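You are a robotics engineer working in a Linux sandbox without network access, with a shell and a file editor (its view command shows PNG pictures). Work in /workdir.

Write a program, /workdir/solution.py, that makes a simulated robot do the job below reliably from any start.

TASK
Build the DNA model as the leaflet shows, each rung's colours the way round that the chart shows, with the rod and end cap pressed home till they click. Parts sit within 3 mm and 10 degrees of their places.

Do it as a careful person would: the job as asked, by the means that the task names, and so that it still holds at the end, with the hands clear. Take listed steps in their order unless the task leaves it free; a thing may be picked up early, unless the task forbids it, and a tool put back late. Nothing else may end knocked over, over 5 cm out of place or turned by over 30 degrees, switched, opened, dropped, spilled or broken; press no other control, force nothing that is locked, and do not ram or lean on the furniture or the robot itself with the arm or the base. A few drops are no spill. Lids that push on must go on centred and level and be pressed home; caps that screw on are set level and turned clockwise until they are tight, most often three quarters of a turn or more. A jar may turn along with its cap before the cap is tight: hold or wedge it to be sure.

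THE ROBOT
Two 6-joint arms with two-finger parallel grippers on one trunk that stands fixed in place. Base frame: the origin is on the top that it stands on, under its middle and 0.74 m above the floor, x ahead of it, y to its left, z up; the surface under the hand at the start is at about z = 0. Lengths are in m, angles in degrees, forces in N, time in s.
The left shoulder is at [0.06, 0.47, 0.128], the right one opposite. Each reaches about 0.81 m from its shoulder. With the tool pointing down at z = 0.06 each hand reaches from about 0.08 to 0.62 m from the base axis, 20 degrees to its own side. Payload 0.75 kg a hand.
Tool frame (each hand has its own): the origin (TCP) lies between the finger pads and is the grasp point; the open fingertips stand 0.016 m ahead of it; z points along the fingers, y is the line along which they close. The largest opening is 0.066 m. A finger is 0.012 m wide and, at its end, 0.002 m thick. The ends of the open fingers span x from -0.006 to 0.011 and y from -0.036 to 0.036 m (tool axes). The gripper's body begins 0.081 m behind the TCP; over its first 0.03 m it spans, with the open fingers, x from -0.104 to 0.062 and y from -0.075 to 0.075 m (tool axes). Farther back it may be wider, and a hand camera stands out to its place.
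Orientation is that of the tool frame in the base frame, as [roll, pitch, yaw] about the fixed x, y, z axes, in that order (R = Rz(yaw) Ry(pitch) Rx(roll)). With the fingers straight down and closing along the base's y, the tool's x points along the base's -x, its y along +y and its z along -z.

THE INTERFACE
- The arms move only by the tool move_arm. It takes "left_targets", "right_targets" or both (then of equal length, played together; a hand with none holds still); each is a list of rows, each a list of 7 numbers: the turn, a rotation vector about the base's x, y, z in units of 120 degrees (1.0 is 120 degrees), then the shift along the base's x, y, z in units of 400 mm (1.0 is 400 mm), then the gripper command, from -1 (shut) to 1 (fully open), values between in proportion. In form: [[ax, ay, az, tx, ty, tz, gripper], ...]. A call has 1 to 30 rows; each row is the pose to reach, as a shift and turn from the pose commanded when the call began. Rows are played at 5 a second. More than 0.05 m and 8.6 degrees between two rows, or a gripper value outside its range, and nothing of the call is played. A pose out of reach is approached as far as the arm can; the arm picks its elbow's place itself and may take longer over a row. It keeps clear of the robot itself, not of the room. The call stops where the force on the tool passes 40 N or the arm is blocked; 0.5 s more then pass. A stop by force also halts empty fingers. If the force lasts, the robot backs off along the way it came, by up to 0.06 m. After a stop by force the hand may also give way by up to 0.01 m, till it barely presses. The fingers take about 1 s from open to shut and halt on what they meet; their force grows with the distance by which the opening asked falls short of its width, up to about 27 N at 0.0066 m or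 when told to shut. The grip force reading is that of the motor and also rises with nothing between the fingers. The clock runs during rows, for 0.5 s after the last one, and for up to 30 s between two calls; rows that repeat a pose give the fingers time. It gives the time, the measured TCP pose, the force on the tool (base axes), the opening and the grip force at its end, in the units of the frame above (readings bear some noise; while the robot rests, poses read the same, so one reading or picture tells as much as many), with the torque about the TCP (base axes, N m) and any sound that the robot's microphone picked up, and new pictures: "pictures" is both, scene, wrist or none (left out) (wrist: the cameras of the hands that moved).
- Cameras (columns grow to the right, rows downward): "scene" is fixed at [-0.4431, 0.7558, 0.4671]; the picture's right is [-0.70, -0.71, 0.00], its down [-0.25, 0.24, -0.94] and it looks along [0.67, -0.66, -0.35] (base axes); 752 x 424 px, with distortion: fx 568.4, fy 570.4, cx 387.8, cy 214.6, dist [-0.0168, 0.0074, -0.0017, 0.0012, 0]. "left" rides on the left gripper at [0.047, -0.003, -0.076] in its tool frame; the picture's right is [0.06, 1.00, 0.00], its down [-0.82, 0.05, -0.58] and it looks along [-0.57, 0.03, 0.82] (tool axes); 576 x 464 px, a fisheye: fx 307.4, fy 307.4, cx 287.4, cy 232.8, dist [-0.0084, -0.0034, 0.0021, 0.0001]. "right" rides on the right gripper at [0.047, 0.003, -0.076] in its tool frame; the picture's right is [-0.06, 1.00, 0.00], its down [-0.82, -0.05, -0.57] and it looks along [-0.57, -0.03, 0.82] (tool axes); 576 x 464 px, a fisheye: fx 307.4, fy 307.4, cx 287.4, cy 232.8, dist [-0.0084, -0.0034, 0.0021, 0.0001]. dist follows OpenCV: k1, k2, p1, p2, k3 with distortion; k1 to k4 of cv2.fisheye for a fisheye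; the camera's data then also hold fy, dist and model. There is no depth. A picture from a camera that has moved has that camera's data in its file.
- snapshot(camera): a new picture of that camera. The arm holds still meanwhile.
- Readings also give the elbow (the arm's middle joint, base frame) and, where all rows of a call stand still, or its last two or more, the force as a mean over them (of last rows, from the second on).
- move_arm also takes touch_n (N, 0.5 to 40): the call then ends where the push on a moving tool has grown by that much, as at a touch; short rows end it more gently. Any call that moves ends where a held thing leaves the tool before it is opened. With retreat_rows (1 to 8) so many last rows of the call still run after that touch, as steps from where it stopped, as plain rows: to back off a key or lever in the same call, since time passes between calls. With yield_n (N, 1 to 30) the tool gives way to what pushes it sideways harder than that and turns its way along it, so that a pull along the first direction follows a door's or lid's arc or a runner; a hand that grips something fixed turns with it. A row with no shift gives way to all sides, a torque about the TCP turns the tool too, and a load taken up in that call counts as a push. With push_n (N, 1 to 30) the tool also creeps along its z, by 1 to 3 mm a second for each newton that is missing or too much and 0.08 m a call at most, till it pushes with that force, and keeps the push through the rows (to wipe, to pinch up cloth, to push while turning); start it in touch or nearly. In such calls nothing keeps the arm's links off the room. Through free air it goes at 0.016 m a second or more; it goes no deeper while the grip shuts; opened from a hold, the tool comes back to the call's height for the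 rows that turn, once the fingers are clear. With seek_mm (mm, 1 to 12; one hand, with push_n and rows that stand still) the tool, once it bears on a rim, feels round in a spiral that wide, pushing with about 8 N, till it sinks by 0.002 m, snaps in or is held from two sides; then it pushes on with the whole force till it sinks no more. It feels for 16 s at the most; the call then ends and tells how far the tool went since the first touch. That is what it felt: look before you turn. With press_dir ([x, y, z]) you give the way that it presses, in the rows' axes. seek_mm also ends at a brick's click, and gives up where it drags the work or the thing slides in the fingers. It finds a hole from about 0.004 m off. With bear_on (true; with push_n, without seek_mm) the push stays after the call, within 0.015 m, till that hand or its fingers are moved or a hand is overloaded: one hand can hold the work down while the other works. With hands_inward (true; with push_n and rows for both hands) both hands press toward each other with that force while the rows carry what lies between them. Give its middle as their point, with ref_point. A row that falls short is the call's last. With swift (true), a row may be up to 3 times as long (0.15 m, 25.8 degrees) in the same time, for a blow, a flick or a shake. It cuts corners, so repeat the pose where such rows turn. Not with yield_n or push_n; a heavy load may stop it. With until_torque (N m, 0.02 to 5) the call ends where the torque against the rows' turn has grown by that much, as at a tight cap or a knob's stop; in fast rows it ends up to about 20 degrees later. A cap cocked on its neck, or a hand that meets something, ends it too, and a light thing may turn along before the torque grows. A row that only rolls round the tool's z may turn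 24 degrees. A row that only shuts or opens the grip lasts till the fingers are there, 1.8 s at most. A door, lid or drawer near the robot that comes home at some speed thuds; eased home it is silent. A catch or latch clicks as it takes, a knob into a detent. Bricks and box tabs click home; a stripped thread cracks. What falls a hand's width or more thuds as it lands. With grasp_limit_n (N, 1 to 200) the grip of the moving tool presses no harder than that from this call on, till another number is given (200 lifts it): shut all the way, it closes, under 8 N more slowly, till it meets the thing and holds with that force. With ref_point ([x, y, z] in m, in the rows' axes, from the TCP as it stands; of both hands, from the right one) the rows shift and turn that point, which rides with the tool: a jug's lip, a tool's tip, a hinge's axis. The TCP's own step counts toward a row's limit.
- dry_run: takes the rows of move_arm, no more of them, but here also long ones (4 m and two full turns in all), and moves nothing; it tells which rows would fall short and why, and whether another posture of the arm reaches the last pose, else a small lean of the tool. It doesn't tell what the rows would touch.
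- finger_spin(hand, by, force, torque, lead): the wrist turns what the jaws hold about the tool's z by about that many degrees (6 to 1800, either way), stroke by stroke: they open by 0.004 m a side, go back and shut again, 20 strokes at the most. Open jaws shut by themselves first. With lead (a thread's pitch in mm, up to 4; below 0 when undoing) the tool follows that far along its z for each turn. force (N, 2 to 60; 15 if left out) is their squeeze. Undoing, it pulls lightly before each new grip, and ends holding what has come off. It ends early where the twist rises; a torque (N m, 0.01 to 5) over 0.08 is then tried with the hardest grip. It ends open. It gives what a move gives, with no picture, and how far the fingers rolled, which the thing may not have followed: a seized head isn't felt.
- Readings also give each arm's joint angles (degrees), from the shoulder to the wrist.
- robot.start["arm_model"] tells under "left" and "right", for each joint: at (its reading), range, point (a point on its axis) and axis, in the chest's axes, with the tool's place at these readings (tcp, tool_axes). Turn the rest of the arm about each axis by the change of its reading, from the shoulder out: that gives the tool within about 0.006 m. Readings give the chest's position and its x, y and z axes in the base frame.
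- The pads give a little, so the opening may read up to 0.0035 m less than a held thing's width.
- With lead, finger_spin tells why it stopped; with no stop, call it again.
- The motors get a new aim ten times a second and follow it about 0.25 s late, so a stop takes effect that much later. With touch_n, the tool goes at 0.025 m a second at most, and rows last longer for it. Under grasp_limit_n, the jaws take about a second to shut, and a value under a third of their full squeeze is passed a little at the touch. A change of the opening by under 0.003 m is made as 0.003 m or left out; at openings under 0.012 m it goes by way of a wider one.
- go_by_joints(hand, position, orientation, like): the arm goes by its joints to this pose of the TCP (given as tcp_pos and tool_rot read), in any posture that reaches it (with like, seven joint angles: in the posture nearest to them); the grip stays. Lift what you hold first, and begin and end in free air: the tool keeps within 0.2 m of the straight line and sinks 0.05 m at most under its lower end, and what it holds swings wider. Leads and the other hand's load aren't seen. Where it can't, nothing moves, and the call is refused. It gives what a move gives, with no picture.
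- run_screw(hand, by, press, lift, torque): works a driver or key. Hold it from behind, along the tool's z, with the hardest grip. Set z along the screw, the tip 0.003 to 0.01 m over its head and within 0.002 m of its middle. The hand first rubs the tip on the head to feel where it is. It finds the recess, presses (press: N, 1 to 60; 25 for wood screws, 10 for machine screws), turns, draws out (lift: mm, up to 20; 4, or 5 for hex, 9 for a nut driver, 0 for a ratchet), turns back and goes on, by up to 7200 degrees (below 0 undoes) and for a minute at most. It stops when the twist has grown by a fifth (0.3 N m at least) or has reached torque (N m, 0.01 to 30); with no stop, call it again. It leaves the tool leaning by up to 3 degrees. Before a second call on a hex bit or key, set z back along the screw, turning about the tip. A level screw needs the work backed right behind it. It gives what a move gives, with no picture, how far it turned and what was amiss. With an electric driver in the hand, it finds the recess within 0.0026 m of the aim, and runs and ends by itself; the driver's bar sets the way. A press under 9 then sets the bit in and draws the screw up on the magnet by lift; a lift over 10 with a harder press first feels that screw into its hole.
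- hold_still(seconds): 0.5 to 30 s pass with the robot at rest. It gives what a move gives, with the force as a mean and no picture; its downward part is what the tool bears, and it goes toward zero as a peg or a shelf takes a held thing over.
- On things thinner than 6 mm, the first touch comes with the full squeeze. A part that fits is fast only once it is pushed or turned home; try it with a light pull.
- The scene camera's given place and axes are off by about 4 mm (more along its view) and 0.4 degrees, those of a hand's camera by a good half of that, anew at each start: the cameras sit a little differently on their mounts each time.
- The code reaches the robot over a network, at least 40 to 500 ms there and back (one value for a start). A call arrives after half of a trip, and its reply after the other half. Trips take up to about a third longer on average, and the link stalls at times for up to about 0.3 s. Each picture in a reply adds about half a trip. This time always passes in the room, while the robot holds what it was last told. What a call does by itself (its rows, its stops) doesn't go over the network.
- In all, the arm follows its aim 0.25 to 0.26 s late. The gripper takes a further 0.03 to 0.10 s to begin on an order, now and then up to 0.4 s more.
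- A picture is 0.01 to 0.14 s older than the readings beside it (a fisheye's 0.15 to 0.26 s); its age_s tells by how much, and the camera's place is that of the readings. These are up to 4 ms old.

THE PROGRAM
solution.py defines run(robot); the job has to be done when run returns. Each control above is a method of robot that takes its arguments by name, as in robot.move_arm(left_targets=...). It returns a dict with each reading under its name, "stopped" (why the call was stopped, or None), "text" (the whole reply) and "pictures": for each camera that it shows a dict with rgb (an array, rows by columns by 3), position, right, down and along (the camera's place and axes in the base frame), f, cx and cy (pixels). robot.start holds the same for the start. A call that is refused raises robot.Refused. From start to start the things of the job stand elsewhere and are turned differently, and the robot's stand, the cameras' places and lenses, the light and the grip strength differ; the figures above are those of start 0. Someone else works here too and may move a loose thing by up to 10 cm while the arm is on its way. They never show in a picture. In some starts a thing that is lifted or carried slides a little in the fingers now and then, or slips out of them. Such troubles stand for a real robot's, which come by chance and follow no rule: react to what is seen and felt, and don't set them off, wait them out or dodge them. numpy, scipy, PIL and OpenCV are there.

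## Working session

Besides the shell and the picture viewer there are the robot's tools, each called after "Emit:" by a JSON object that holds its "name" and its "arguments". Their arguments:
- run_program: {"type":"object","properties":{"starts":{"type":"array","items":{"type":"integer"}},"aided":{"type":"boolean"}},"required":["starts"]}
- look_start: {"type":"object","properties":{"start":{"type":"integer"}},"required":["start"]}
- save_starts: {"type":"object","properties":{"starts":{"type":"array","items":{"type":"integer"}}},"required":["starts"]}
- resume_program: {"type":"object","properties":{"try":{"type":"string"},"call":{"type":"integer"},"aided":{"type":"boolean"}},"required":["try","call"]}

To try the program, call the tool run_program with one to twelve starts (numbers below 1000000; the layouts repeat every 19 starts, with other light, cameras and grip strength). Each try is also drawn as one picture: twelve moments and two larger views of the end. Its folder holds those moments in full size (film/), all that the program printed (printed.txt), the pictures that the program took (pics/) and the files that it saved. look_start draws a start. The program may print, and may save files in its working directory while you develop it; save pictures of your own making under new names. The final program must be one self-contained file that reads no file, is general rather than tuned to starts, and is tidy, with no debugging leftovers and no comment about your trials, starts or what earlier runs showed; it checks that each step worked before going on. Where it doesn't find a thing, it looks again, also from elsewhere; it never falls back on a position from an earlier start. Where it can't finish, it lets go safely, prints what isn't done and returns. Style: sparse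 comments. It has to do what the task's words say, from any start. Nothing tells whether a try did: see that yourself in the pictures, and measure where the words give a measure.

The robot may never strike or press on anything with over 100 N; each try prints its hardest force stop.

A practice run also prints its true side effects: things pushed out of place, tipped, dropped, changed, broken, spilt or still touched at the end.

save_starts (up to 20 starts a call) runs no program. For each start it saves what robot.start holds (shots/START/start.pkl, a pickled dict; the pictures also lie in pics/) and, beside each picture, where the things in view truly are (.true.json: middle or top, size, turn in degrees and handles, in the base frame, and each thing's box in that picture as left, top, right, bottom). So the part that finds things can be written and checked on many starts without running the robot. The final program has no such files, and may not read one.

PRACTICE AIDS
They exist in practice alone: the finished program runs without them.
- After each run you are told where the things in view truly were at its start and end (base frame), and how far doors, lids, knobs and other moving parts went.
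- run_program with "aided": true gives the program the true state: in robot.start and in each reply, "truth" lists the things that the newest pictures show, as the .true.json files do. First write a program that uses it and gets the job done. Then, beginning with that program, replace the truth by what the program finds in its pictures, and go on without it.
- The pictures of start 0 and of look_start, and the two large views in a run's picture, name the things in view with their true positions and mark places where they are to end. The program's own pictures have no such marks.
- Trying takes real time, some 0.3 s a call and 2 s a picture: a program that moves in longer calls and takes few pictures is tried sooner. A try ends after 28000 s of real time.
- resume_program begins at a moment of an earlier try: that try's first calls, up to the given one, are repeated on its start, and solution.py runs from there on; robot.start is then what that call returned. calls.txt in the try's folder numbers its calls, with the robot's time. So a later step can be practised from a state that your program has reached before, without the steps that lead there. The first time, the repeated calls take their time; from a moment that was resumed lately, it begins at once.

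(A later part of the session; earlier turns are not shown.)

```bash
cd /workdir; for s in 313 315 350017; do echo == $s; grep -v "^TRUE\|MARKS\|ways\|moved" runs/061_start$s/log.txt | cut -c1-150 | awk '/STEP 0/,0' | head -95 | grep -v "glide right \([0-9][0-9][0-9]\|[3-9][0-9]\) " ; done
```

```text
== 313
STEP 0 plate after call 50 t 97
  plan plate ends 15 merit 3
  move plate right (0, 90, (0, 0, 24)) [ 0.26  -0.413  0.026] [ 0.278 -0.014  0.011] True
   53 fit holder share 0.91 89 [-0.6  0.1 -0.  -0.   0.  -0.1]
   glide right 7 [0.9 1.  0.9] 0.15 [ 0.8 -0.4  1.8] [ 0.27  0.36  0.22 -0.08 -0.04  0.17]
   glide right 4 [ 0.1 -0.7 -0.2] 0.17 [ 0.3 -1.3  2.7] [ 0.13  0.35  0.33  0.13 -0.1  -0.03]
   glide right 4 [ 0.3 -0.1  0.4] 0.41 [-0.3  1.2  1.4] [-0.13  0.35  0.3  -0.06 -0.08  0.09]
   opening 0.0018 [-0.6  0.4  1.4  0.3 -0.4 -0.1]
   62 fit foot share 0.94 186 [ 0.9 -0.5 -0.2 -0.   0.  -0.2]
   62 fit plate share 0.90 56 [-1.2 -0.3 -0.1  0.2 -0.1 -0.1]
   HOLD plate True [ 0.5 -0.4  1.4 -0.2 -0.4 -0.1]
   glide right 3 [-0.5 -0.9 -1.9] 0.06 [-3.2 -5.1 -1.4] [-0.25  0.8  -0.13  0.13 -0.1  -0.18]
   glide right 11 [-1.1 -1.7 -3.9] 0.51 [0.3 1.8 1.6] [-0.21  0.83  0.33  0.1  -0.1  -0.14]
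   glide right 9 [-0.   0.8  0.7] 0.12 [0.4 0.  1.4] [-0.19  0.83  0.26  0.13 -0.08 -0.14]
   glide right 3 [-0.3  0.6  1.5] 0.25 [-0.7  1.   1.4] [-0.12  0.76  0.33  0.12 -0.1  -0.14]
   glide right 8 [-0.8 -0.2 -6.3] 0.19 [-1.8 -4.3 10.8] [-0.06  1.06  1.17  0.15 -1.27 -0.26]
   stir 1.5 [0.8 0.2 6.3]
   stir 2.5 [2.2 1.6 6.3]
   stir 3.5 [2.3 2.3 6.5]
   SINK plate [-1.2  4.5  0.9]
   glide right 8 [ 0.3 -4.6 -3.5] 0.6 [-1.2  2.2  1.6] [-0.53  0.37  1.33 -0.13 -0.36 -0.25]
   SINK plate [-0.3  4.6  3.5]
   glide right 6 [-0.4 -4.6 -3. ] 0.8 [ 2.5  9.1 -1.8] [-0.45 -0.95  1.13 -0.14  0.   -0.25]
   SINK plate [0.4 4.6 3. ]
   78 fit foot share 0.91 228 [-0.5 -0.7  0.4  0.   0.1  0.2]
   78 fit plate share 0.84 0 [ 1.3  1.7 -1.  -6.3  0.1  0.2]
   78 fit plate share 0.18 0 [ 2.9  0.9 -3.5  6.8  2.4  0.5]
   78 fit plate share 0.82 0 [ 1.2  0.5 -1.  -8.5  0.1  0.2]
   78 fit plate share 0.75 0 [ 0.1  1.1  2.9 -1.  -0.2  0.1]
   78 fit plate share 0.85 0 [ 1.7  0.6 -0.9 -8.2 -1.3 -1.3]
   78 fit plate share 0.85 0 [ 1.2  2.6 -0.7 -4.1  0.4  0.5]
   78 fit plate share 0.81 0 [ 0.6  0.2 -0.5 -8.1  1.7  1.9]
   THERE plate 0.215 0.227
   CHECK plate [ 1.2  2.6 -0.7 -4.1  0.4  0.5] False
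STEP 1 rod after call 78 t 163
  plan rod ends 15 merit 20
  move rod right (0, 44, (0, 0, 42)) [ 0.332 -0.41   0.008] [ 0.28  -0.059  0.012] True
   80 fit holder share 0.44 75 [-1.1 -1.  -0.1  0.   0.   0.5]
   glide right 7 [ 0.6  0.8 -0.1] 0.21 [-0.9  0.8  1.4] [-0.26  0.44  0.12 -0.13 -0.1   0.2 ]
   glide right 5 [-0.2 -0.4 -0.3] 0.17 [-0.1  0.6  2.1] [-0.24  0.45  0.33 -0.13 -0.08  0.2 ]
   glide right 4 [ 0.3  0.1 -0.4] 0.29 [1.5 1.5 2.1] [-0.27  0.45  0.33 -0.13 -0.1   0.2 ]
   opening 0.0086 [-0.2  0.7  0.5  0.  -0.  -0.5]
   88 fit foot share 0.81 88 [-0.2  1.   0.  -0.   0.   0.3]
   88 fit rod share 0.84 41 [ 0.8 -0.2  0.   0.3 -0.  -0. ]
   HOLD rod True [-0.8 -0.4 -0.1 -0.2 -0.  -0.2]
   glide right 11 [-0.  -2.8 -1.4] 0.62 [0.1 0.3 0.8] [-0.27  0.58  0.33  0.09 -0.08 -0.07]
   glide right 11 [-1.9  0.2 -1.1] 0.25 [-0.4  0.7  2.5] [-0.16  0.66  0.33 -0.13 -0.1   0.2 ]
   glide right 10 [-1.2  0.6  1.8] 0.28 [ 0.9 -0.3 -0.2] [ 0.27  0.62  0.22  0.03  0.08 -0.04]
   glide right 4 [-0.5 -0.1 -0.5] 0.18 [ 0.9 -0.6  0.3] [ 0.27  0.66  0.22 -0.04  0.07  0.16]
   glide right 4 [ 1.4 -0.4 -0.9] 0.26 [0.8 0.9 0.7] [ 0.15  0.66  0.3  -0.02 -0.1   0.06]
   glide right 10 [ 1.2 -2.8 -5.8] 0.8 [-3.7 -2.7  9. ] [-0.54  1.2   0.58  0.02 -0.19  0.49]
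   stir 1.5 [-1.2  2.8  5.8]
   stir 2.5 [0.5 2.1 5.6]
   stir 3.5 [2.1 1.2 5.1]
   SINK rod [2.6 1.4 4.1]
   101 fit foot share 0.80 80 [ 0.   0.1  0.1 -0.  -0.  -0. ]
   101 fit rod share 0.98 51 [-11.1  -0.4   1.2  -0.5  15.3  -0. ]
   HOLD rod True [-0.6 -0.5 -0.1  0.1 15.3  0.2]
   glide right 8 [ 1.3 -2.  -0.9] 0.31 [-0.9  1.2  2.3] [-0.27  0.62  0.33 -0.09 -0.1   0.15]
   glide right 10 [-0.1 -0.3  1.1] 0.09 [-0.7  0.1  1.4] [-0.26  0.57  0.33 -0.13 -0.1   0.16]
   glide right 8 [-0.1  0.  -1. ] 0.12 [0.5 0.2 2.2] [-0.27  0.66  0.33 -0.13 -0.1   0.2 ]
   glide right 6 [-0.1  0.1 -0.7] 0.19 [-0.1  0.6  1.6] [-0.27  0.66  0.33 -0.13 -0.1   0.2 ]
   glide right 4 [-0.4 -0.5  1. ] 0.3 [-0.6  1.2  0.4] [-0.27  0.55  0.32  0.09 -0.1  -0.01]
   glide right 9 [-0.8  0.8  1.2] 0.29 [-0.2  0.5  1.3] [-0.17  0.49  0.05  0.59 -0.18 -0.55]
   SINK rod [ 0.8 -0.8 -1.2]
   glide right 4 [-1.2  0.9  1.5] 0.21 [-0.5 -1.7  0.7] [ 0.45  0.49 -0.5   0.53 -0.06 -0.43]
   SINK rod [ 1.2 -0.9 -1.5]
   glide right 8 [-1.3  0.8 -2. ] 0.53 [-2.4 -3.7  3.6] [ 0.43  0.95 -0.36 -0.22 -0.15  0.04]
   SINK rod [ 1.3 -0.8  2. ]
   press 3 [ 0.1 -0.3 -0.9] [-0.2 -0.2  0.4] [-0.8  2.1  6.3] lead [ 0.04  0.9   0.24  1.08 -0.46 -0.29] tq [-0.   1.3  0.8  0.3 -0.4  0. ] False
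   press 6 [ 0.1 -0.3 -1.1] [-0.1 -0.2  0.3] [-0.4  0.  11.2] lead [ 0.07  1.39  0.23  1.79 -0.86 -0.31] tq [-0.   2.6  1.6  0.6 -0.8  0. ] False
   REPLY 113 {'heard': 'snap'}
   press 9 [-0.3 -0.6 -2.3] [ 0.1  0.4 -0. ] [-1.7 -2.6 13.5] lead [ 0.14  1.77  0.37  1.79 -0.94 -0.36] tq [-0.   3.9  2.4  0.9 -1.2  0. ] True
   118 fit foot share 0.84 120 [-1.2  0.  -0.7  0.   0.   0.1]
   118 fit rod share 0.74 0 [-0.2 -0.  -1.   0.1 -0.7 -0. ]
   THERE rod 0.162 0.179
   CHECK rod [-0.2 -0.  -1.   0.1 -0.7 -0. ] True
STEP 2 spacer after call 118 t 228
END foot [0.281, -0.059] -178 | cen:z12,a161,t0,d0
== 315
STEP 0 plate after call 50 t 94
  plan plate ends 15 merit 13
  move plate right (0, 112, (22, 0, 24)) [ 0.384 -0.434  0.026] [ 0.397 -0.061  0.011] True
   52 fit holder share 0.77 195 [ 1.1 -1.  -0.1 -0.  -0.  -0.1]
   glide right 6 [-0.3 -0.1  0.7] 0.22 [-0.1  1.4  3. ] [-0.25  0.41  0.19  0.05  0.05 -0.06]
   glide right 4 [ 0.9 -0.3  0.3] 0.42 [-0.8  0.6 -0.5] [ 0.27  0.44  0.19 -0.13 -0.1   0.2 ]
   glide right 4 [0.6 0.7 0.9] 0.43 [-0.1 -0.7  3.1] [ 0.27  0.38  0.33 -0.12 -0.1   0.16]
   opening 0.0018 [ 1.1 -0.8  1.   0.3  0.4  0.1]
   62 fit foot share 0.95 241 [-1.6 -1.4  1.1  0.  -0.  -0.2]
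   62 fit plate share 0.91 20 [-0.8 -0.1  1.5 -0.1  1.4  0. ]
   HOLD plate True [ 1.8 -0.1  1.8  0.1  1.8  0. ]
   glide right 2 [-0.   0.2  0.9] 0.27 [-3.2 -2.7  0.7] [-0.15  0.79 -0.33 -0.01  0.1   0.01]
   glide right 8 [-0.8  0.6  1.6] 0.43 [-0.4 -0.5  1.1] [ 0.27  0.67  0.33  0.08 -0.1  -0.2 ]
   glide right 4 [-1.2 -0.3 -0.9] 0.16 [0.2 0.  1. ] [ 0.27  0.52  0.33  0.13 -0.1  -0.2 ]
   glide right 5 [-0.1 -0.4  1.4] 0.1 [0.  0.7 2. ] [ 0.23  0.74  0.3   0.13  0.02 -0.2 ]
   glide right 8 [-1.1  0.7 -4.4] 0.6 [-0.1 -2.7  6.8] [ 0.38  1.39  0.15  0.07 -0.    0.12]
   stir 1.5 [ 1.1 -0.7  4.4]
   SINK plate [ 0.8 -2.2  0.1]
   glide right 6 [-1.9  1.2 -2. ] 0.48 [-0.2 -2.8  3.6] [ 0.47  1.13 -0.51  0.04  0.17  0.03]
   SINK plate [ 1.9 -1.2  2. ]
   glide right 4 [-2.   1.2 -2.9] 0.48 [ 1.3 -2.5  5.8] [ 0.48  1.19 -0.43  0.24  0.23  0.01]
   SINK plate [ 2.  -1.2  2.9]
   76 fit foot share 0.73 204 [ 1.3  2.3  0.9 -0.  -0.   0.1]
   76 fit plate share 1.00 0 [ 0.4 -0.1 -0.5  0.9 -0.1  0. ]
   76 fit plate share 1.00 0 [ 0.5  0.5 -0.3  2.1 -0.2 -0.1]
   76 fit plate share 1.00 0 [ 0.4 -0.7 -0.7 -0.5  0.   0.1]
   76 fit plate share 1.00 0 [ 0.5  0.5 -0.2  2.3 -0.2 -0. ]
   76 fit plate share 1.00 0 [ 0.5 -0.7 -0.7 -0.4 -0.4 -0.3]
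   76 fit plate share 1.00 0 [ 0.5  0.5 -0.2  2.3 -0.3 -0.2]
   76 fit plate share 0.55 0 [  0.6  -1.7   9.5 -13.8   1.4   1.4]
   THERE plate 0.154 0.205
   CHECK plate [ 0.5 -0.7 -0.7 -0.4 -0.4 -0.3] False
STEP 1 rod after call 76 t 146
  plan rod ends 15 merit 20
  move rod right (0, 44, (0, 0, 42)) [ 0.456 -0.417  0.008] [ 0.445 -0.056  0.013] True
   78 fit holder share 0.65 64 [ 0.  -0.8 -0.  -0.  -0.   0.1]
   glide right 5 [ 0.2 -0.2  0.8] 0.15 [1.  0.8 2.4] [-0.27  0.63  0.3  -0.13 -0.05  0.16]
   glide right 5 [-0.1  0.7  0.2] 0.15 [0.6 0.4 1.5] [-0.21  0.66  0.29 -0.13 -0.01  0.2 ]
   glide right 3 [ 0.9 -0.8  0.5] 0.27 [ 0.1 -0.4  0.9] [-0.27  0.59  0.33 -0.13 -0.1   0.13]
   opening 0.0087 [-0.8  0.4  0.5 -0.2  0.5 -0.3]
   86 fit foot share 1.00 69 [-0.1 -1.3  0.8  0.   0.  -0.1]
   86 fit rod share 0.64 32 [ 2.1  0.9 -0.   0.7 -1.7 -0. ]
   HOLD rod True [-1.3  0.3 -0.3 -0.5 -1.3 -0.5]
   glide right 10 [-1.4 -0.6 -2.6] 0.22 [-0.2  1.1  1.6] [-0.16  0.78  0.33 -0.13 -0.1   0.2 ]
   glide right 12 [-0.2  0.6  0.2] 0.31 [1.1 1.5 1.7] [-0.06  0.8   0.26 -0.13 -0.02  0.11]
   glide right 9 [-0.7 -0.2 -0.2] 0.33 [0.7 0.2 0.8] [ 0.27  0.75  0.33 -0.13 -0.1   0.2 ]
   glide right 5 [-0.7  1.   1.1] 0.33 [1.1 0.9 1.3] [ 0.27  0.78  0.23  0.01 -0.03 -0.05]
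   glide right 3 [ 0.2 -0.   0.1] 0.13 [0.2 0.5 0.8] [ 0.22  0.8   0.15  0.13 -0.08 -0.2 ]
   glide right 9 [-0.9 -1.6 -2.7] 0.87 [0.9 0.6 3.3] [ 0.11  0.93  0.27  0.89  0.16 -0.39]
   SINK rod [0.9 1.6 2.7]
   glide right 8 [-1.1 -1.1 -2.2] 0.57 [2.5 2.7 2.6] [-0.27  0.91  0.38  0.65  0.12 -0.18]
   SINK rod [1.1 1.1 2.2]
   glide right 11 [-1.3 -1.4 -2.8] 0.78 [ 0.2 -0.3  3.6] [-0.27  0.98  0.3   0.68  0.25 -0.3 ]
   SINK rod [1.3 1.4 2.8]
   press 3 [-0.1  0.  -0.1] [-0.1 -0.1  0. ] [-0.4  1.7  6.1] lead [-0.04  1.18  0.53  0.64 -0.04 -0.14] tq [-0.   1.7  1.   0.3 -0.  -0. ] False
   press 6 [-0.1  0.1 -0.3] [-0.1 -0.1  0.1] [ 0.1  0.7 10.4] lead [-0.06  1.59  0.68  1.22  0.04 -0.19] tq [-0.   3.3  2.1  0.6 -0.  -0. ] False
   press 9 [-0.1  0.  -0.5] [ 0.  -0.1  0. ] [ 0.9 -0.1 13.8] lead [-0.09  1.99  0.89  1.71  0.02 -0.36] tq [-0.   5.   3.1  0.9 -0.  -0. ] False
   REPLY 99 {'heard': 'snap'}
   press 12 [-0.5 -0.5 -1.3] [ 0.1  0.1 -0.1] [-0.6  0.2 16.1] lead [-0.08  2.41  1.01  1.96  0.03 -0.47] tq [-0.   6.6  4.1  1.3 -0.  -0. ] True
   104 fit foot share 0.96 107 [ 0.1 -0.1  0.9 -0.   0.   0. ]
   104 fit rod share 0.48 0 [-0.2 -0.2 -0.5  0.2 -0.4  0. ]
   THERE rod 0.17 0.183
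   CHECK rod [-0.2 -0.2 -0.5  0.2 -0.4  0. ] True
STEP 2 spacer after call 104 t 188
END foot [0.44, -0.051] -84 | nam:z11,a180,t0,d45 cen:z12,a75,t0,d0
== 350017
STEP 0 plate after call 50 t 110
  plan plate ends 15 merit 11
  move plate right (0, 99, (-22, 0, 24)) [ 0.265 -0.449  0.026] [ 0.304 -0.011  0.011] True
   53 fit holder share 0.86 51 [-1.9 -0.3  0.  -0.   0.   0.1]
   glide right 6 [0.3 0.2 0.5] 0.47 [ 1.4 -0.4  1.8] [-0.27  0.36  0.29  0.13 -0.07 -0.01]
   glide right 4 [0.4 0.2 0.7] 0.33 [0.  1.2 1.6] [-0.2   0.32  0.31  0.1  -0.09 -0.04]
   glide right 3 [-0.4  0.   0.1] 0.3 [1.3 0.5 2.4] [ 0.27  0.28  0.33 -0.06 -0.1   0.2 ]
   opening 0.0018 [-0.  -0.5  0.6  0.2 -0.3 -0.1]
   62 fit foot share 0.82 105 [ 1.4 -0.9  0.1  0.   0.   0. ]
   62 fit plate share 0.76 37 [ 1.1 -0.8  1.9  0.  -2.9 -0.3]
   HOLD plate True [ 0.  -0.7  1.3 -0.1 -3.2 -0.3]
   glide right 6 [-0.5  0.9 -0.2] 0.25 [ 3.8  6.3 -0.6] [ 0.27 -0.76  0.18  0.04  0.01 -0.06]
   glide right 9 [0.9 0.5 1.7] 0.27 [-0.5 -0.7  1.5] [ 0.2   0.81  0.27 -0.11 -0.1   0.18]
   glide right 3 [ 0.6 -0.1 -0.6] 0.21 [0.1 1.1 1.5] [ 0.12  0.85  0.33 -0.03 -0.1  -0.13]
   glide right 4 [ 1.4 -0.2  1.4] 0.48 [-1.  -1.2  1.1] [-0.27  0.74  0.33  0.03 -0.1  -0.01]
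   glide right 8 [ 0.8 -1.3 -5.9] 0.51 [-0.3 -0.8 11.1] [-0.31  1.37  0.52 -0.25 -0.39 -0.21]
   stir 1.5 [-0.8  1.3  5.9]
   stir 2.5 [-1.2  1.3  6. ]
   stir 3.5 [-1.6  1.1  6.1]
   SINK plate [-0.5 -0.1  5.9]
   74 fit foot share 0.79 90 [-0.1  0.   0.5  0.   0.   0. ]
   74 fit plate share 0.86 43 [ 1.  -0.1  1.7  0.1 -2.6 -0. ]
   HOLD plate True [ 0.1 -0.8  2.  -0.2 -5.8 -0.3]
   glide right 7 [0.7 0.9 1.5] 0.27 [1.2 0.5 1.5] [ 0.26  0.84 -0.03  0.09  0.1  -0.12]
   glide right 8 [1.3 0.4 2.9] 0.42 [-2.  -2.9  0.9] [ 0.22  0.75 -0.16 -0.11 -0.1  -0.14]
   glide right 2 [-0.2 -0.4  0.3] 0.27 [0.4 0.7 2.3] [ 0.19  0.64  0.33 -0.07 -0.1  -0.16]
   glide right 3 [ 0.3 -0.9 -0. ] 0.22 [2.6 4.3 6.2] [ 0.07  0.66  0.32  0.13  0.   -0.2 ]
   glide right 10 [ 0.9 -1.7 -6.7] 0.93 [ 0.8  2.4 11.7] [-0.28  1.58  0.23 -0.41  0.02  0.14]
   stir 1.5 [-0.9  1.7  6.7]
   stir 2.5 [ 0.3 -0.   6.6]
   SINK plate [-0.9 -1.6 -0.9]
   glide right 5 [ 0.2  0.3 -2. ] 0.18 [-0.7 -1.6  2.2] [ 0.32  1.09 -0.38 -0.28 -0.24  0.18]
   SINK plate [-0.2 -0.3  2. ]
   glide right 3 [ 0.2  0.3 -2.8] 0.18 [-0.1 -3.1  7.2] [ 0.32  1.15 -0.32 -0.26 -0.36  0.12]
   SINK plate [-0.2 -0.3  2.8]
   89 fit foot share 0.82 149 [-1.5 -1.   0.6  0.   0.1 -0.2]
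   89 fit plate share 0.98 0 [-0.6 -0.1 -1.  -0.5  0.1  0.1]
   89 fit plate share 0.99 0 [-0.6  0.6 -0.8  0.8 -0.   0.1]
   89 fit plate share 0.99 0 [-0.5 -0.9 -1.3 -2.3 -0.1  0. ]
   89 fit plate share 0.99 0 [-0.6  0.6 -0.7  1.   0.   0.1]
   89 fit plate share 0.97 0 [-0.3 -1.  -1.2 -2.3 -0.7 -0.5]
   89 fit plate share 0.99 0 [-0.6  0.6 -0.7  1.1 -0.   0. ]
   89 fit plate share 0.99 0 [-0.7 -0.9 -1.2 -2.3  0.7  0.7]
   THERE plate 0.176 0.197
   CHECK plate [-0.7 -0.9 -1.2 -2.3  0.7  0.7] False
STEP 1 rod after call 89 t 205
  plan rod ends 15 merit 19
  move rod right (0, 44, (0, 0, 42)) [ 0.329 -0.48   0.008] [ 0.261 -0.023  0.013] True
   91 fit holder share 0.46 91 [-0.8  0.2 -0.4 -0.1 -0.  -0.6]
   glide right 6 [1.7 1.2 1.2] 0.74 [-1.9  0.6  1.9] [-0.26  0.33  0.12 -0.13 -0.1   0.2 ]
   glide right 5 [-0.5 -0.4 -0.6] 0.21 [0.1 1.  2. ] [-0.27  0.44  0.33 -0.08 -0.1   0.15]
   glide right 4 [-0.5 -0.6  0. ] 0.31 [-0.7  2.5  1.2] [-0.27  0.42  0.29 -0.01 -0.07  0.02]
   opening 0.0086 [-0.2  0.7  0.7 -0.2  0.   0.3]
   99 fit foot share 0.94 98 [ 0.4  1.5 -0.6  0.   0.   0. ]
   99 fit rod share 0.75 33 [ 1.1 -0.4  0.   0.4 -0.3  0. ]
   HOLD rod True [-0.8 -0.7  0.  -0.3 -0.3 -0.3]
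   glide right 10 [-0.1 -1.8 -2.1] 0.37 [-0.7  0.6  0.5] [-0.27  0.67  0.33 -0.1  -0.07  0.2 ]
   glide right 11 [-0.5  1.1  0.2] 0.35 [ 0.2 -0.1  0.7] [-0.27  0.68  0.27 -0.01 -0.1   0.15]
   glide right 9 [-0.3 -0.3 -0.3] 0.17 [-0.1  1.8  1.2] [-0.26  0.65  0.33 -0.13 -0.1   0.2 ]
   glide right 5 [1.  0.3 1.5] 0.38 [0.  2.3 0.9] [-0.23  0.68  0.24 -0.13  0.07  0.2 ]
   glide right 2 [ 0.   0.7 -0.3] 0.19 [-1.  -0.2 -0.1] [-0.2   0.68  0.21 -0.13  0.03  0.2 ]
   glide right 10 [-1.6 -0.4 -4.4] 0.67 [-2.4 -2.5  6.6] [-0.21  0.98  0.61 -0.01 -0.68  0.11]
   stir 1.5 [1.6 0.4 4.4]
   stir 2.5 [2.  0.1 3.2]
   SINK rod [ 2.1 -0.2  0.5]
   glide right 6 [-2.6 -0.2 -3.9] 0.84 [-1.6 -5.2  4.3] [ 0.44  0.98 -0.24  0.46 -0.16 -0.48]
   SINK rod [2.6 0.2 3.9]
   glide right 13 [-2.  -0.1 -7.3] 1.11 [-2.3 -5.3  8.1] [ 0.2   1.38  0.34  0.66 -0.85 -0.27]
   SINK rod [2.  0.1 7.3]
   press 3 [0. 0. 0.] [ 0.  -0.1  0.1] [-1.9 -1.   7.2] lead [-0.01  1.03  0.48  0.67 -0.1  -0.17] tq [-0.   1.4  1.   0.3 -0.1 -0. ] False
   press 6 [-0.1 -0.   0. ] [ 0.  -0.2  0.1] [-0.4 -1.8  8.9] lead [-0.06  1.36  0.61  1.47 -0.28 -0.48] tq [-0.   2.9  2.   0.5 -0.2 -0. ] False
   press 9 [ 0.  -0.1 -0.2] [ 0.1 -0.1  0.1] [-1.5 -3.6 13. ] lead [-0.04  1.71  0.75  1.98 -0.33 -0.68] tq [-0.   4.3  2.9  0.8 -0.3 -0. ] False
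   REPLY 114 {'heard': 'snap'}
   press 12 [-0.9 -1.1 -5.9] [-0.5  0.6  0. ] [ 0.   1.2 10.6] lead [ 0.05  1.57  0.92  1.64 -0.13 -0.28] tq [-0.   5.7  3.9  1.1 -0.4 -0. ] True
   119 fit foot share 0.97 199 [-0.7 -0.3 -0.9  0.   0.   0.2]
   119 fit rod share 0.60 0 [-0.1  0.  -0.6  0.  -0.2  0. ]
   THERE rod 0.171 0.184
   CHECK rod [-0.1  0.  -0.6  0.  -0.2  0. ] True
STEP 2 spacer after call 119 t 263
END foot [0.256, -0.023] 107 | nam:z11,a180,t0,d47 cen:z12,a228,t0,d0
```

```bash
cd /workdir; wc -l src/*; cat src/h_task.py
```

```text
  188 src/a_geom.py
  172 src/b_parts.py
  328 src/c_vision.py
  143 src/d_calib.py
  184 src/e_room.py
  168 src/f_arm.py
  294 src/g_plan.py
  479 src/h_task.py
 1956 total


# ---------------------------------------------------------------- the job

# Places of the left tool for looking round: x, y, z, heading, pitch, camera up. The right one's are mirrored.
PARK = (.3, .42, .32, 0, 90, False)
SURVEY = [(.4, .42, .32, 0, 90, False), (.4, .2, .31, 0, 90, False), (.26, .16, .31, 0, 95, False),
          (.24, .42, .32, 0, 95, False), (.17, .25, .31, -20, 100, False), (.27, .07, .29, -70, 70, False),
          (.3, .04, .29, -100, 50, True), (.3, .04, .16, -100, 50, True), (.27, .06, .16, -25, 55, True),
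          (.27, .06, .29, -25, 50, True)]
HOMEWARD = (.27, .12, .3, 0, 90, False)

STEPS = ([(kind, ON_FOOT[kind]) for kind in ('plate', 'rod', 'spacer')]
         + [(kind, turn(a * DEG) @ shift(z=FIRST_RUNG + k * RISE)) for k, (kind, a) in enumerate(CHART)]
         + [('cap', ON_FOOT['cap'])])

# How far a part may shift (mm) and turn (degrees) in the fingers.
IN_HAND = dict(red=(4, 1, 4, 1, 8, 4), yellow=(4, 1, 4, 1, 8, 4), spacer=(4, 1, 4, .5, 1, 1), cap=(4, 1, 4, .5, 1, 1),
               plate=(2, .2, 2, .2, 4, .2), rod=(2, 1, .5, 2, 8, 1))
ON_ROD = np.r_[1 * MM, 1 * MM, 4 * MM, 2 * DEG, 2 * DEG, 10 * DEG]
IN_SLOT = np.r_[2 * MM, 1 * MM, 4 * MM, 4 * DEG, 6 * DEG, 1 * DEG]
# How else a part may have come to sit on the model.
AMISS = dict.fromkeys(PAIRS, [turn(s * a * DEG) for a in (12, 24, 36, 54, 72, 90) for s in (1, -1)]) | dict(
    plate=[shift(z=4 * MM) @ pose(rx(a * DEG)) @ shift(z=-4 * MM) for a in (7, -7)]
    + [shift(s * 1.5 * MM, 0, 5 * MM) @ pose(ry(-s * 8.5 * DEG) @ rx(a * DEG)) for s in (1, -1) for a in (7, -7)])
GUESSES = [np.zeros(3)] * 2 + [CIRCLE[6 * k % 16] * (1.2 + .15 * k) * MM for k in range(14)]
FINGERTIP = np.array([-2.7, 0, 16]) * MM
HOVER, STIR = 26 * MM, (1.5, 2.5, 3.5)


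def station(arm, x, y, z, heading, pitch, camera_up):
    s = SIDES[arm.side]
    return hand(heading * s * DEG, pitch * DEG, (x, y * s, z), camera_up)


def mouth(kind, seat):
    """How far above its seat a part first meets the model, and how far above that it is clear of it."""
    return dict(plate=21 * MM, rod=30 * MM).get(kind, ROD_TOP) - seat[2, 3], HOVER + 18 * MM * (kind == 'rod')


class Job:
    def __init__(self, robot):
        self.robot, self.arms, self.room = robot, [Arm(robot, side) for side in SIDES], Room()
        self.lean, self.nudge, self.searches, self.unpressed = np.zeros(3), 0, 0, False
        self.aim = self.seat = self.placed = None

    @property
    def foot(self):
        return self.room.model[0]

    def survey(self):
        """Looks over the table with both hands, calibrates them by what they see, and maps the things."""
        room, views = Room(), []
        for arm in self.arms:
            inward = .2 * (shoulder(arm.side) - arm.T[:3, 3])
            arm.glide(shift(*inward[:2], .32 - arm.T[2, 3]) @ arm.T, 30 * MM)
        for arm in self.arms:
            arm.swing(ik(arm.side, station(arm, *PARK)))
        for arm in self.arms:
            for place in SURVEY + [HOMEWARD, PARK]:
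                arm.swing(ik(arm.side, station(arm, *place)))
                views += [arm.look()] if place in SURVEY else []
            find_mount(views[-len(SURVEY):][:5])
        room.things = calibrate_roughly(views)
        room.find_ground(views)
        for arm in self.arms:
            arm.wall = room.wall
        room.things = [t for t in room.things if room.table[cell(t.p)]]
        for kind in ('foot', 'holder'):
            room.locate(kind, views)
        calibrate_finely(views, room.things)
        for view in views:
            view.prepare()
            room.update(view)
        self.room = room

    def search(self):
        """Looks over the table again with the empty hands, each time from other places."""
        room, views = self.room, []
        self.searches += 1
        aside = shift(*CIRCLE[5 * self.searches % 16] * .03 + (0, 0, .02))
        for arm in (arm for arm in self.arms if not arm.held):
            arm.width = OPEN
            for T in Space(room).usable(arm, [aside @ station(arm, *place) for place in SURVEY[:6]]):
                self.travel(arm, T)
                views.append(arm.look())
        room.locate('foot', views)
        if len(room.model) < 3:
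            room.locate('holder', views)
        for view in views:
            room.update(view)
        print('  SEARCH', sorted((t.kind, *t.p[:2].round(2).tolist()) for t in room.of(*LOOSE))) #dbg

    def park(self, arm):
        place = station(arm, *PARK)
        if arm.held:
            places = [pose(rz(a) @ arm.T[:3, :3], place[:3, 3]) for a in np.arange(0, 360, 15) * DEG]
            places.sort(key=lambda T: span(ik(arm.side, T), arm.q))
            place = (Space(self.room, [arm.held]).usable(arm, places) + [place])[0]
        if norm((arm.T - place)[:3, 3]) > .03:
            self.follow(arm, place)

    def travel(self, arm, goal):
        for other in self.arms:
            if other is not arm:
                self.park(other)
        self.follow(arm, goal)

    def follow(self, arm, goal):
        way = Space(self.room, [arm.held]).route(arm, goal)
        if span(arm.q, way[0]) > 1 * MM:
            arm.glide(fk(arm.side, way[0]), 25 * MM)
        for q in way[1:]:
            arm.swing(q)
        if span(way[-1], ik(arm.side, goal)) > 1 * MM:
            arm.glide(goal, 25 * MM)

    def examine(self, part):
        """Looks at a fallen part from several sides to find how it rests."""
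        def twins():
            return [t for t in self.room.of(part.kind) if t is not part and norm(t.middle - part.middle) < 25 * MM]

        space, views = Space(self.room), []
        poses = [hand(heading * DEG, pitch * DEG, part.middle) @ shift(z=-back * MM)
                 for pitch, back in ((112, 75), (50, 75), (90, 140)) for heading in (0, 180, 90, 270)]
        arm = max(self.arms, key=lambda arm: len(space.usable(arm, poses)))
        arm.width = OPEN
        for T in space.usable(arm, poses)[:4]:
            with suppress(Trouble):
                self.travel(arm, T)
                views.append(arm.look())
                self.room.update(views[-1])
                show(views[-1], part, 0, 0, part.T) #dbg
            part = next((t for t in [part] + twins() if t in self.room.things and t.fallen), None)
            if not part:
                return
        self.room.things, part.fallen = [t for t in self.room.things if t not in twins()], False
        if not settle(views, part, self.room.things):
            self.room.things.remove(part)

    def inspect(self, arm, part, grip):
        """Looks at a part from close by. Tells whether it lies as the plan assumed."""
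        room, assumed = self.room, part.T
        arm.width = OPEN
        self.travel(arm, part.T @ grip.T @ BACK)
        view, known = arm.look(), set(room.things)
        room.update(view)
        if any(not thing.fallen for thing in known ^ set(room.things)):
            if len(room.things) < len(known):
                self.search()
            return False
        if not room.confirm(view, part):
            raise Trouble('it is not where it was')
        if part.kind == 'spacer' and tilt(part.T) < 50 * DEG and not find_teeth(view, part, room.things):
            raise Trouble('its teeth do not show')
        far, turned = apart(assumed, part.T)
        return far < 15 * MM and turned < 8 * DEG and arm.reaches(part.T @ grip.T)

    @staticmethod
    def close_on(arm, part, grip):
        tool = part.T @ grip.T
        arm.width, arm.pinch = grip.gape, grip
        for _ in range(3):
            free = arm.creep(tool, tool[:3, 2], (16, 9, 4, 0))
            if not free or apart(arm.T, tool)[0] < 2.5 * MM:
                break
        if free:
            arm.grip(0)
        print('   opening', arm.opening, (untwist(inv(grip.T) @ inv(part.T) @ arm.T) / np.r_[[MM] * 3, [DEG] * 3]).round(1)) #dbg
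        if not grip.fits(arm.opening):
            arm.let_go()
            arm.glide(tool @ BACK)
            raise Trouble('the grip missed')
        x, _, z, _, pivot, _ = untwist(inv(arm.T) @ tool)
        part.T = arm.T @ twist((x, 0, z, 0, pivot, 0)) @ inv(grip.T)
        arm.take(part)

    def pick(self, arm, part, grip):
        self.close_on(arm, part, grip)
        if part in self.room.stored:
            self.room.stored.remove(part)
            arm.glide(raised(arm.T, 45 * MM), 5 * MM)

    def lay(self, arm, place):
        part, tool = arm.held, place @ inv(arm.hold)
        self.travel(arm, raised(tool, 30 * MM))
        arm.creep(tool, DOWN, (14, 6, 0))
        arm.let_go()
        part.T, part.laid = on_table(part.T @ shift(*MIDDLE)), place[:3, 2]
        part.fallen = tilt(place) > 1 * DEG or arm.pinch in TURNING.get(part.kind, ())
        arm.glide(arm.T @ BACK)

    def tool_at(self, arm, seat, height):
        """The tool's pose with its part at some height over the seat, following the rod's lean."""
        return shift(*self.lean * (seat[2, 3] + height) / ROD_TOP) @ raised(self.foot.T @ seat, height) @ inv(arm.hold)

    def see_model(self, view):
        put(self.room.model, on_table(self.foot.T))
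        return self.room.refit(view, self.room.model, STANDING, .3)

    def take_aim(self, arm, over):
        """Looks from behind and beside a pose over the model, and finds the foot or the rod's top. Gives the view."""
        room, back, aside = self.room, -unit(over[:3, 0] * (1, 1, 0)), over[:3, 1]
        if aside @ (self.foot.p - over[:3, 3]) < -.02:
            aside = -aside
        poses = [shift(*b * back + a * aside) @ over for b in (.04, .018) for a in (.028, -.028)]
        cargo = [arm.held] if arm.held else []
        for T in Space(room, cargo).usable(arm, poses)[:2]:
            self.travel(arm, T)
            view = arm.look()
            lean = find_top(view, self.foot.p + (0, 0, ROD_TOP), cargo) if len(room.model) > 2 else None
            self.lean = np.zeros(3) if lean is None else lean
            if lean is not None or self.see_model(view):
                return view
        raise Trouble('the model is not where it was')

    def see_hold(self, arm, view):
        """Finds the part in the fingers. Tells whether it is still held well enough to be fitted."""
        part = arm.held
        frame = pose(part.T[:3, :3] @ rz(np.arctan2(*arm.pinch.T[1::-1, 1]) - np.pi / 2), move(arm.T, PINCH))
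        spread = np.repeat((MM, DEG), 3) * IN_HAND[part.kind]
        seen = self.room.refit(view, [part], spread, reaches=(12, 8, 5, 3, 2), frame=frame)
        arm.take(part)
        slid = untwist(inv(arm.hold @ arm.pinch.T @ shift(*PINCH)) @ shift(*PINCH))
        print('   HOLD', part.kind, seen, (slid / np.r_[[MM] * 3, [DEG] * 3]).round(1)) #dbg
        return part.kind not in LOOSE or seen and norm(slid[:3]) < 5.5 * MM and abs(slid[4]) < 8 * DEG

    @staticmethod
    def sink(arm, target, slack, radii):
        """Lowers a part to a pose, stirring it in ever wider circles if it catches. Tells whether it got there."""
        arm.glide(target, 2.5 * MM, free=False)
        for radius in radii:
            if (arm.T - target)[2, 3] > slack:
                print('   stir', radius, ((arm.T - target)[:3, 3] / MM).round(1)) #dbg
                arm.play([ik(arm.side, shift(*p) @ target) for p in CIRCLE * radius * MM], free=False)
        print('   SINK', arm.held.kind, ((arm.T - target)[:3, 3] / MM).round(1)) #dbg
        return (arm.T - target)[2, 3] < slack

    def enter(self, arm, seat):
        """Sets a part on its opening, and lifts it off again to try anew, till it sinks in."""
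        kind = arm.held.kind
        (top, hover), depths = mouth(kind, seat), [9 * MM] if kind in LOOSE else [6 * MM, 11 * MM]
        for guess in GUESSES:
            firm = self.see_hold(arm, self.take_aim(arm, self.tool_at(arm, seat, top + hover)))
            rim = shift(*guess + self.nudge) @ self.tool_at(arm, seat, top)
            reached = kind not in LOOSE or arm.reaches(raised(rim, 12 * MM), self.tool_at(arm, seat, 0))
            if not reached:
                print('   BEYOND REACH') #dbg
                arm.shunned.append(ik(arm.side, self.aim[1]))
            if not (firm and reached):
                arm.pinch = copy(arm.pinch)
                return False
            stages = [z for z in (hover / MM - 3, 30, 21) if z < hover / MM - 2 and arm.reaches(raised(rim, z * MM))]
            free = arm.creep(rim, DOWN, stages + [12, 7, 3.5])
            sunk = (self.sink(arm, raised(rim, -depth), depth / 2, () if kind in LOOSE else STIR) for depth in depths)
            if free and all(sunk) or arm.clicked:
                return True
            early = (arm.T - rim)[2, 3]
            if kind not in LOOSE and early > 3 * MM:
                print('   EARLY', early) #dbg
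                arm.hold = arm.hold @ shift(z=-early)
            arm.glide(raised(arm.T, hover + 5 * MM), 8 * MM)
        raise Trouble('it does not go in')

    def lower(self, arm, seat):
        """Brings a part down to its seat, and presses it home if it is one that clicks."""
        kind, height = arm.held.kind, (arm.held.T - self.foot.T @ seat)[2, 3]
        for left in np.linspace(height, 8 * MM, int(height / .07) + 2)[1:] if height > 14 * MM else ():
            if arm.glide(self.tool_at(arm, seat, left), 6 * MM)[2] < -12 * MM:
                return
        self.sink(arm, self.tool_at(arm, seat, -2 * MM), 4 * MM, STIR if kind == 'plate' else ())
        if kind in CLICKING and not arm.clicked:
            arm.press(PINCH, 24, (10 if kind == 'rod' else 3) * MM)

    def release(self, arm, seat):
        self.placed = arm, arm.held, seat
        with suppress(Trouble):
            self.lower(arm, seat)
        arm.let_go()
        arm.glide(arm.T @ BACK)

    def see_seat(self, view, part, due):
        """Finds a part that has been let go on the model. Tells whether it is there."""
        others, trials = [t for t in self.room.things if t is not part], []
        for way in [UPRIGHT] + AMISS.get(part.kind, []):
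            part.T = due @ way
            share = fit([view], [part], others, IN_SLOT if part.kind == 'plate' else ON_ROD)[0]
            trials.append((view.mismatch(others + [part], due[:3, 3], .06), part.T))
            show(view, part, share, 0, due) #dbg
            if share > .6 and part.kind in PAIRS:
                break
        mismatch, part.T = min(trials, key=lambda trial: trial[0])
        print('   THERE', part.kind, round(mismatch, 3), round(view.mismatch(others, due[:3, 3], .06), 3)) #dbg
        return mismatch < view.mismatch(others, due[:3, 3], .06)

    def change_grip(self, part, seat):
        """Chooses a grip with which a part on the model can be turned into its seat. Tells whether there is one."""
        space, poses = Space(self.room, [part] + self.room.model[2:3]), (part.T, self.foot.T @ seat)
        way = join(*(space.options(self.arms, part.kind, T, FITTING[part.kind], 10 * MM) for T in poses))
        if way:
            _, arm, arm.pinch, _, place = way
            self.placed = arm, part, pose(rz(yaw(inv(self.foot.T) @ place)), seat[:3, 3])
        print('   REGRIP', way and (way[0] / DEG, arm.side, arm.pinch.name)) #dbg
        return way is not None

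    def look_on(self, arm, part, due):
        """Looks at a part that was let go; at the plate from a side, as one of its ends may have stayed up."""
        sides = [due @ hand(heading * DEG, pitch * DEG, (0, 0, 17 * MM), pitch < 60) @ shift(z=-75 * MM)
                 for pitch in (70, 45, 85) for heading in (90, 70, 110, 270, 250, 290) if part.kind == 'plate']
        stand = (Space(self.room).usable(arm, sides) if sides else []) + [due @ arm.pinch.T @ BACK]
        if sides or apart(arm.T, stand[0])[0] > .03:
            self.travel(arm, stand[0])
        return arm.look()

    def verify(self, arm, part, seat):
        """Accepts the part that was let go on the model if it is in its seat, and else takes it again."""
        room, view = self.room, self.look_on(arm, part, self.foot.T @ seat)
        if not self.see_model(view):
            raise Trouble('the model is not where it was')
        due = self.foot.T @ seat
        if not self.see_seat(view, part, due) and not (part.kind in CLICKING and arm.clicked):
            self.placed = None
            room.things.remove(part)
            raise Trouble('it is not on the model')
        if part.kind == 'spacer':
            find_teeth(view, part, room.things)
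        off = untwist(inv(due) @ part.T)
        print('   CHECK', part.kind, (off / np.r_[[MM] * 3, [DEG] * 3]).round(1), arm.clicked) #dbg
        down = abs(off[2]) < 2.4 * MM and np.abs(off[4:]).max() < 15 * DEG
        sits = part.kind in CLICKING or down and np.abs(off[4:]).max() < 8 * DEG
        exact = sits and (part.kind not in PAIRS or abs(off[5]) < 5 * DEG)
        reached = arm.reaches(part.T @ arm.pinch.T, part.T @ arm.pinch.T @ BACK)
        if not exact and not reached and self.change_grip(part, seat):
            return
        if exact or sits and not reached:
            part.T, self.placed = due, None
            self.unpressed = part.kind in CLICKING and not arm.clicked
            room.model.append(part)
            return
        if not reached:
            raise Trouble('it sits askew and out of reach')
        if part.kind == 'plate':
            self.travel(arm, part.T @ arm.pinch.T @ BACK)
            self.close_on(arm, part, arm.pinch)
            self.placed, self.nudge = None, self.nudge + due[:3, 0] * off[4] * 8 * MM
            return arm.glide(raised(arm.T, HOVER), 5 * MM)
        arm.glide(part.T @ arm.pinch.T @ BACK)
        self.close_on(arm, part, arm.pinch)
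        if not down:
            with suppress(Trouble):
                arm.glide(raised(arm.T, 3 * MM))
                arm.glide(self.tool_at(arm, seat, 7 * MM))
        self.release(arm, seat)

    def push_home(self, part):
        """Presses on a part's top with the shut fingers till it clicks."""
        space, top = Space(self.room), move(part.T, (0, 0, part.shape[-1][1][2]))
        ways = [(arm, hand(heading * DEG, pitch * DEG, top) @ shift(*-FINGERTIP))
                for arm in self.arms for heading in range(0, 360, 15) for pitch in (85, 70, 55)]
        arm, T = max(ways, key=lambda way: space.ease(way[0], raised(way[1], 5 * MM), 0, HOVER) - way[1][2, 2] * 5 * DEG)
        arm.width, arm.clicked = 0, False
        for _ in range(3):
            if part.kind == 'rod':
                self.take_aim(arm, raised(T, HOVER))
            else:
                self.travel(arm, raised(T, HOVER))
            arm.creep(shift(*self.lean) @ T, DOWN, (HOVER / MM - 3, 13, 8, 4, 1))
            arm.press(FINGERTIP, 33, 9 * MM)
            arm.glide(raised(arm.T, HOVER + 5 * MM), 8 * MM)
            if arm.clicked:
                self.unpressed = False
                return
        raise Trouble('it does not click')

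    def advance(self, kind, seat):
        """Makes the next move towards a step."""
        if not self.room.things:
            self.survey()
        if not self.room.model:
            raise Trouble('the foot is not in sight')
        if self.unpressed:
            return self.push_home(self.room.model[-1])
        if self.placed:
            return self.verify(*self.placed)
        for part in self.room.of(*LOOSE):
            if part.fallen and part in self.room.things and not any(arm.held for arm in self.arms):
                self.examine(part)
        part, arm, grip, part.T, place, last = plan(self.room, self.arms, kind, self.foot.T @ seat, sum(mouth(kind, seat)))
        print('  move', kind, arm.side, grip.name, part.p.round(3), place[:3, 3].round(3), last) #dbg
        if not arm.held:
            self.aim = arm, part.T @ grip.T
            if not self.inspect(arm, part, grip):
                return
            self.pick(arm, part, grip)
        self.aim = arm, place @ grip.T
        if not last:
            return self.lay(arm, place)
        self.seat, arm.clicked = pose(rz(yaw(inv(self.foot.T) @ place)), seat[:3, 3]), False
        if self.enter(arm, self.seat):
            self.release(arm, self.seat)

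    def recover(self):
        """After a failed move: shuns its posture, feels what the hands still hold, and looks round."""
        if self.aim:
            arm, T = self.aim
            arm.shunned.append(ik(arm.side, T))
        self.aim, stored, reply = None, self.room.stored, self.robot.hold_still(seconds=1)
        for arm in self.arms:
            arm.note(reply)
            if arm.held and not arm.pinch.fits(arm.opening):
                print('  LOST', arm.held.kind, arm.held.p.round(3), arm.opening) #dbg
                part, arm.held = arm.held, None
                if self.seat is not None and norm(part.p[:2] - (self.foot.T @ self.seat)[:2, 3]) < 15 * MM:
                    self.placed, part.T = (arm, part, self.seat), self.foot.T @ self.seat
                elif part.kind in IN_HOLDER and norm((part.T - stored[0].T @ IN_HOLDER[part.kind])[:2, 3]) < 30 * MM:
                    part.T = stored[0].T @ IN_HOLDER[part.kind]
                    stored.append(part)
                else:
                    self.room.things.remove(part)
        if self.room.things:
            self.search()
        for part in self.room.about():
            part.fallen |= part.askew

    def step(self, kind, seat):
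        count, trouble, self.seat, self.nudge = max(len(self.room.model), 1), None, None, 0
        for _ in range(32):
            try:
                if trouble:
                    self.recover()
                trouble = None
                self.advance(kind, seat)
            except FAILURES as error:
                trouble = error
                print('  TROUBLE', kind, error) #dbg
                note_trouble(kind, error) #dbg
            if len(self.room.model) > count and not self.unpressed:
                for arm in self.arms:
                    arm.shunned = []
                return
        raise trouble or Trouble('it does not stay in place')

    def withdraw(self):
        """Lays down what the hands still hold, and takes them clear."""
        for arm in self.arms:
            with suppress(*FAILURES):
                if arm.held and not self.placed:
                    way = set_down(self.room, Space(self.room, [arm.held]), arm.held, in_hand(arm))
                    if way:
                        self.lay(arm, way[-1])
            with suppress(*FAILURES):
                if arm.held:
                    height = move(arm.held.T, points_of(arm.held.kind))[:, 2].min()
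                    arm.creep(raised(arm.T, -height), DOWN, np.arange(height / MM, 0, -5))
            with suppress(*FAILURES):
                if arm.held:
                    arm.let_go()
                    arm.glide(arm.T @ BACK)
        for arm in self.arms:
            with suppress(*FAILURES):
                self.park(arm)

    def build(self):
        if not self.room.things: self.survey() #dbg
        for k, (kind, seat) in enumerate(STEPS):
            if k < len(self.room.model) - 1: continue #dbg
            checkpoint(self) #dbg
            try:
                self.step(kind, seat)
            except FAILURES as error:
                left = [f'{kind} rung' if kind in PAIRS else kind for kind, _ in STEPS[k:]]
                print(f'Stopped at the {left[0]}: {error}. Not fitted: {", ".join(left)}.')
                break
        self.withdraw()
        checkpoint(self) #dbg


def run(robot):
    Job(robot).build()
```

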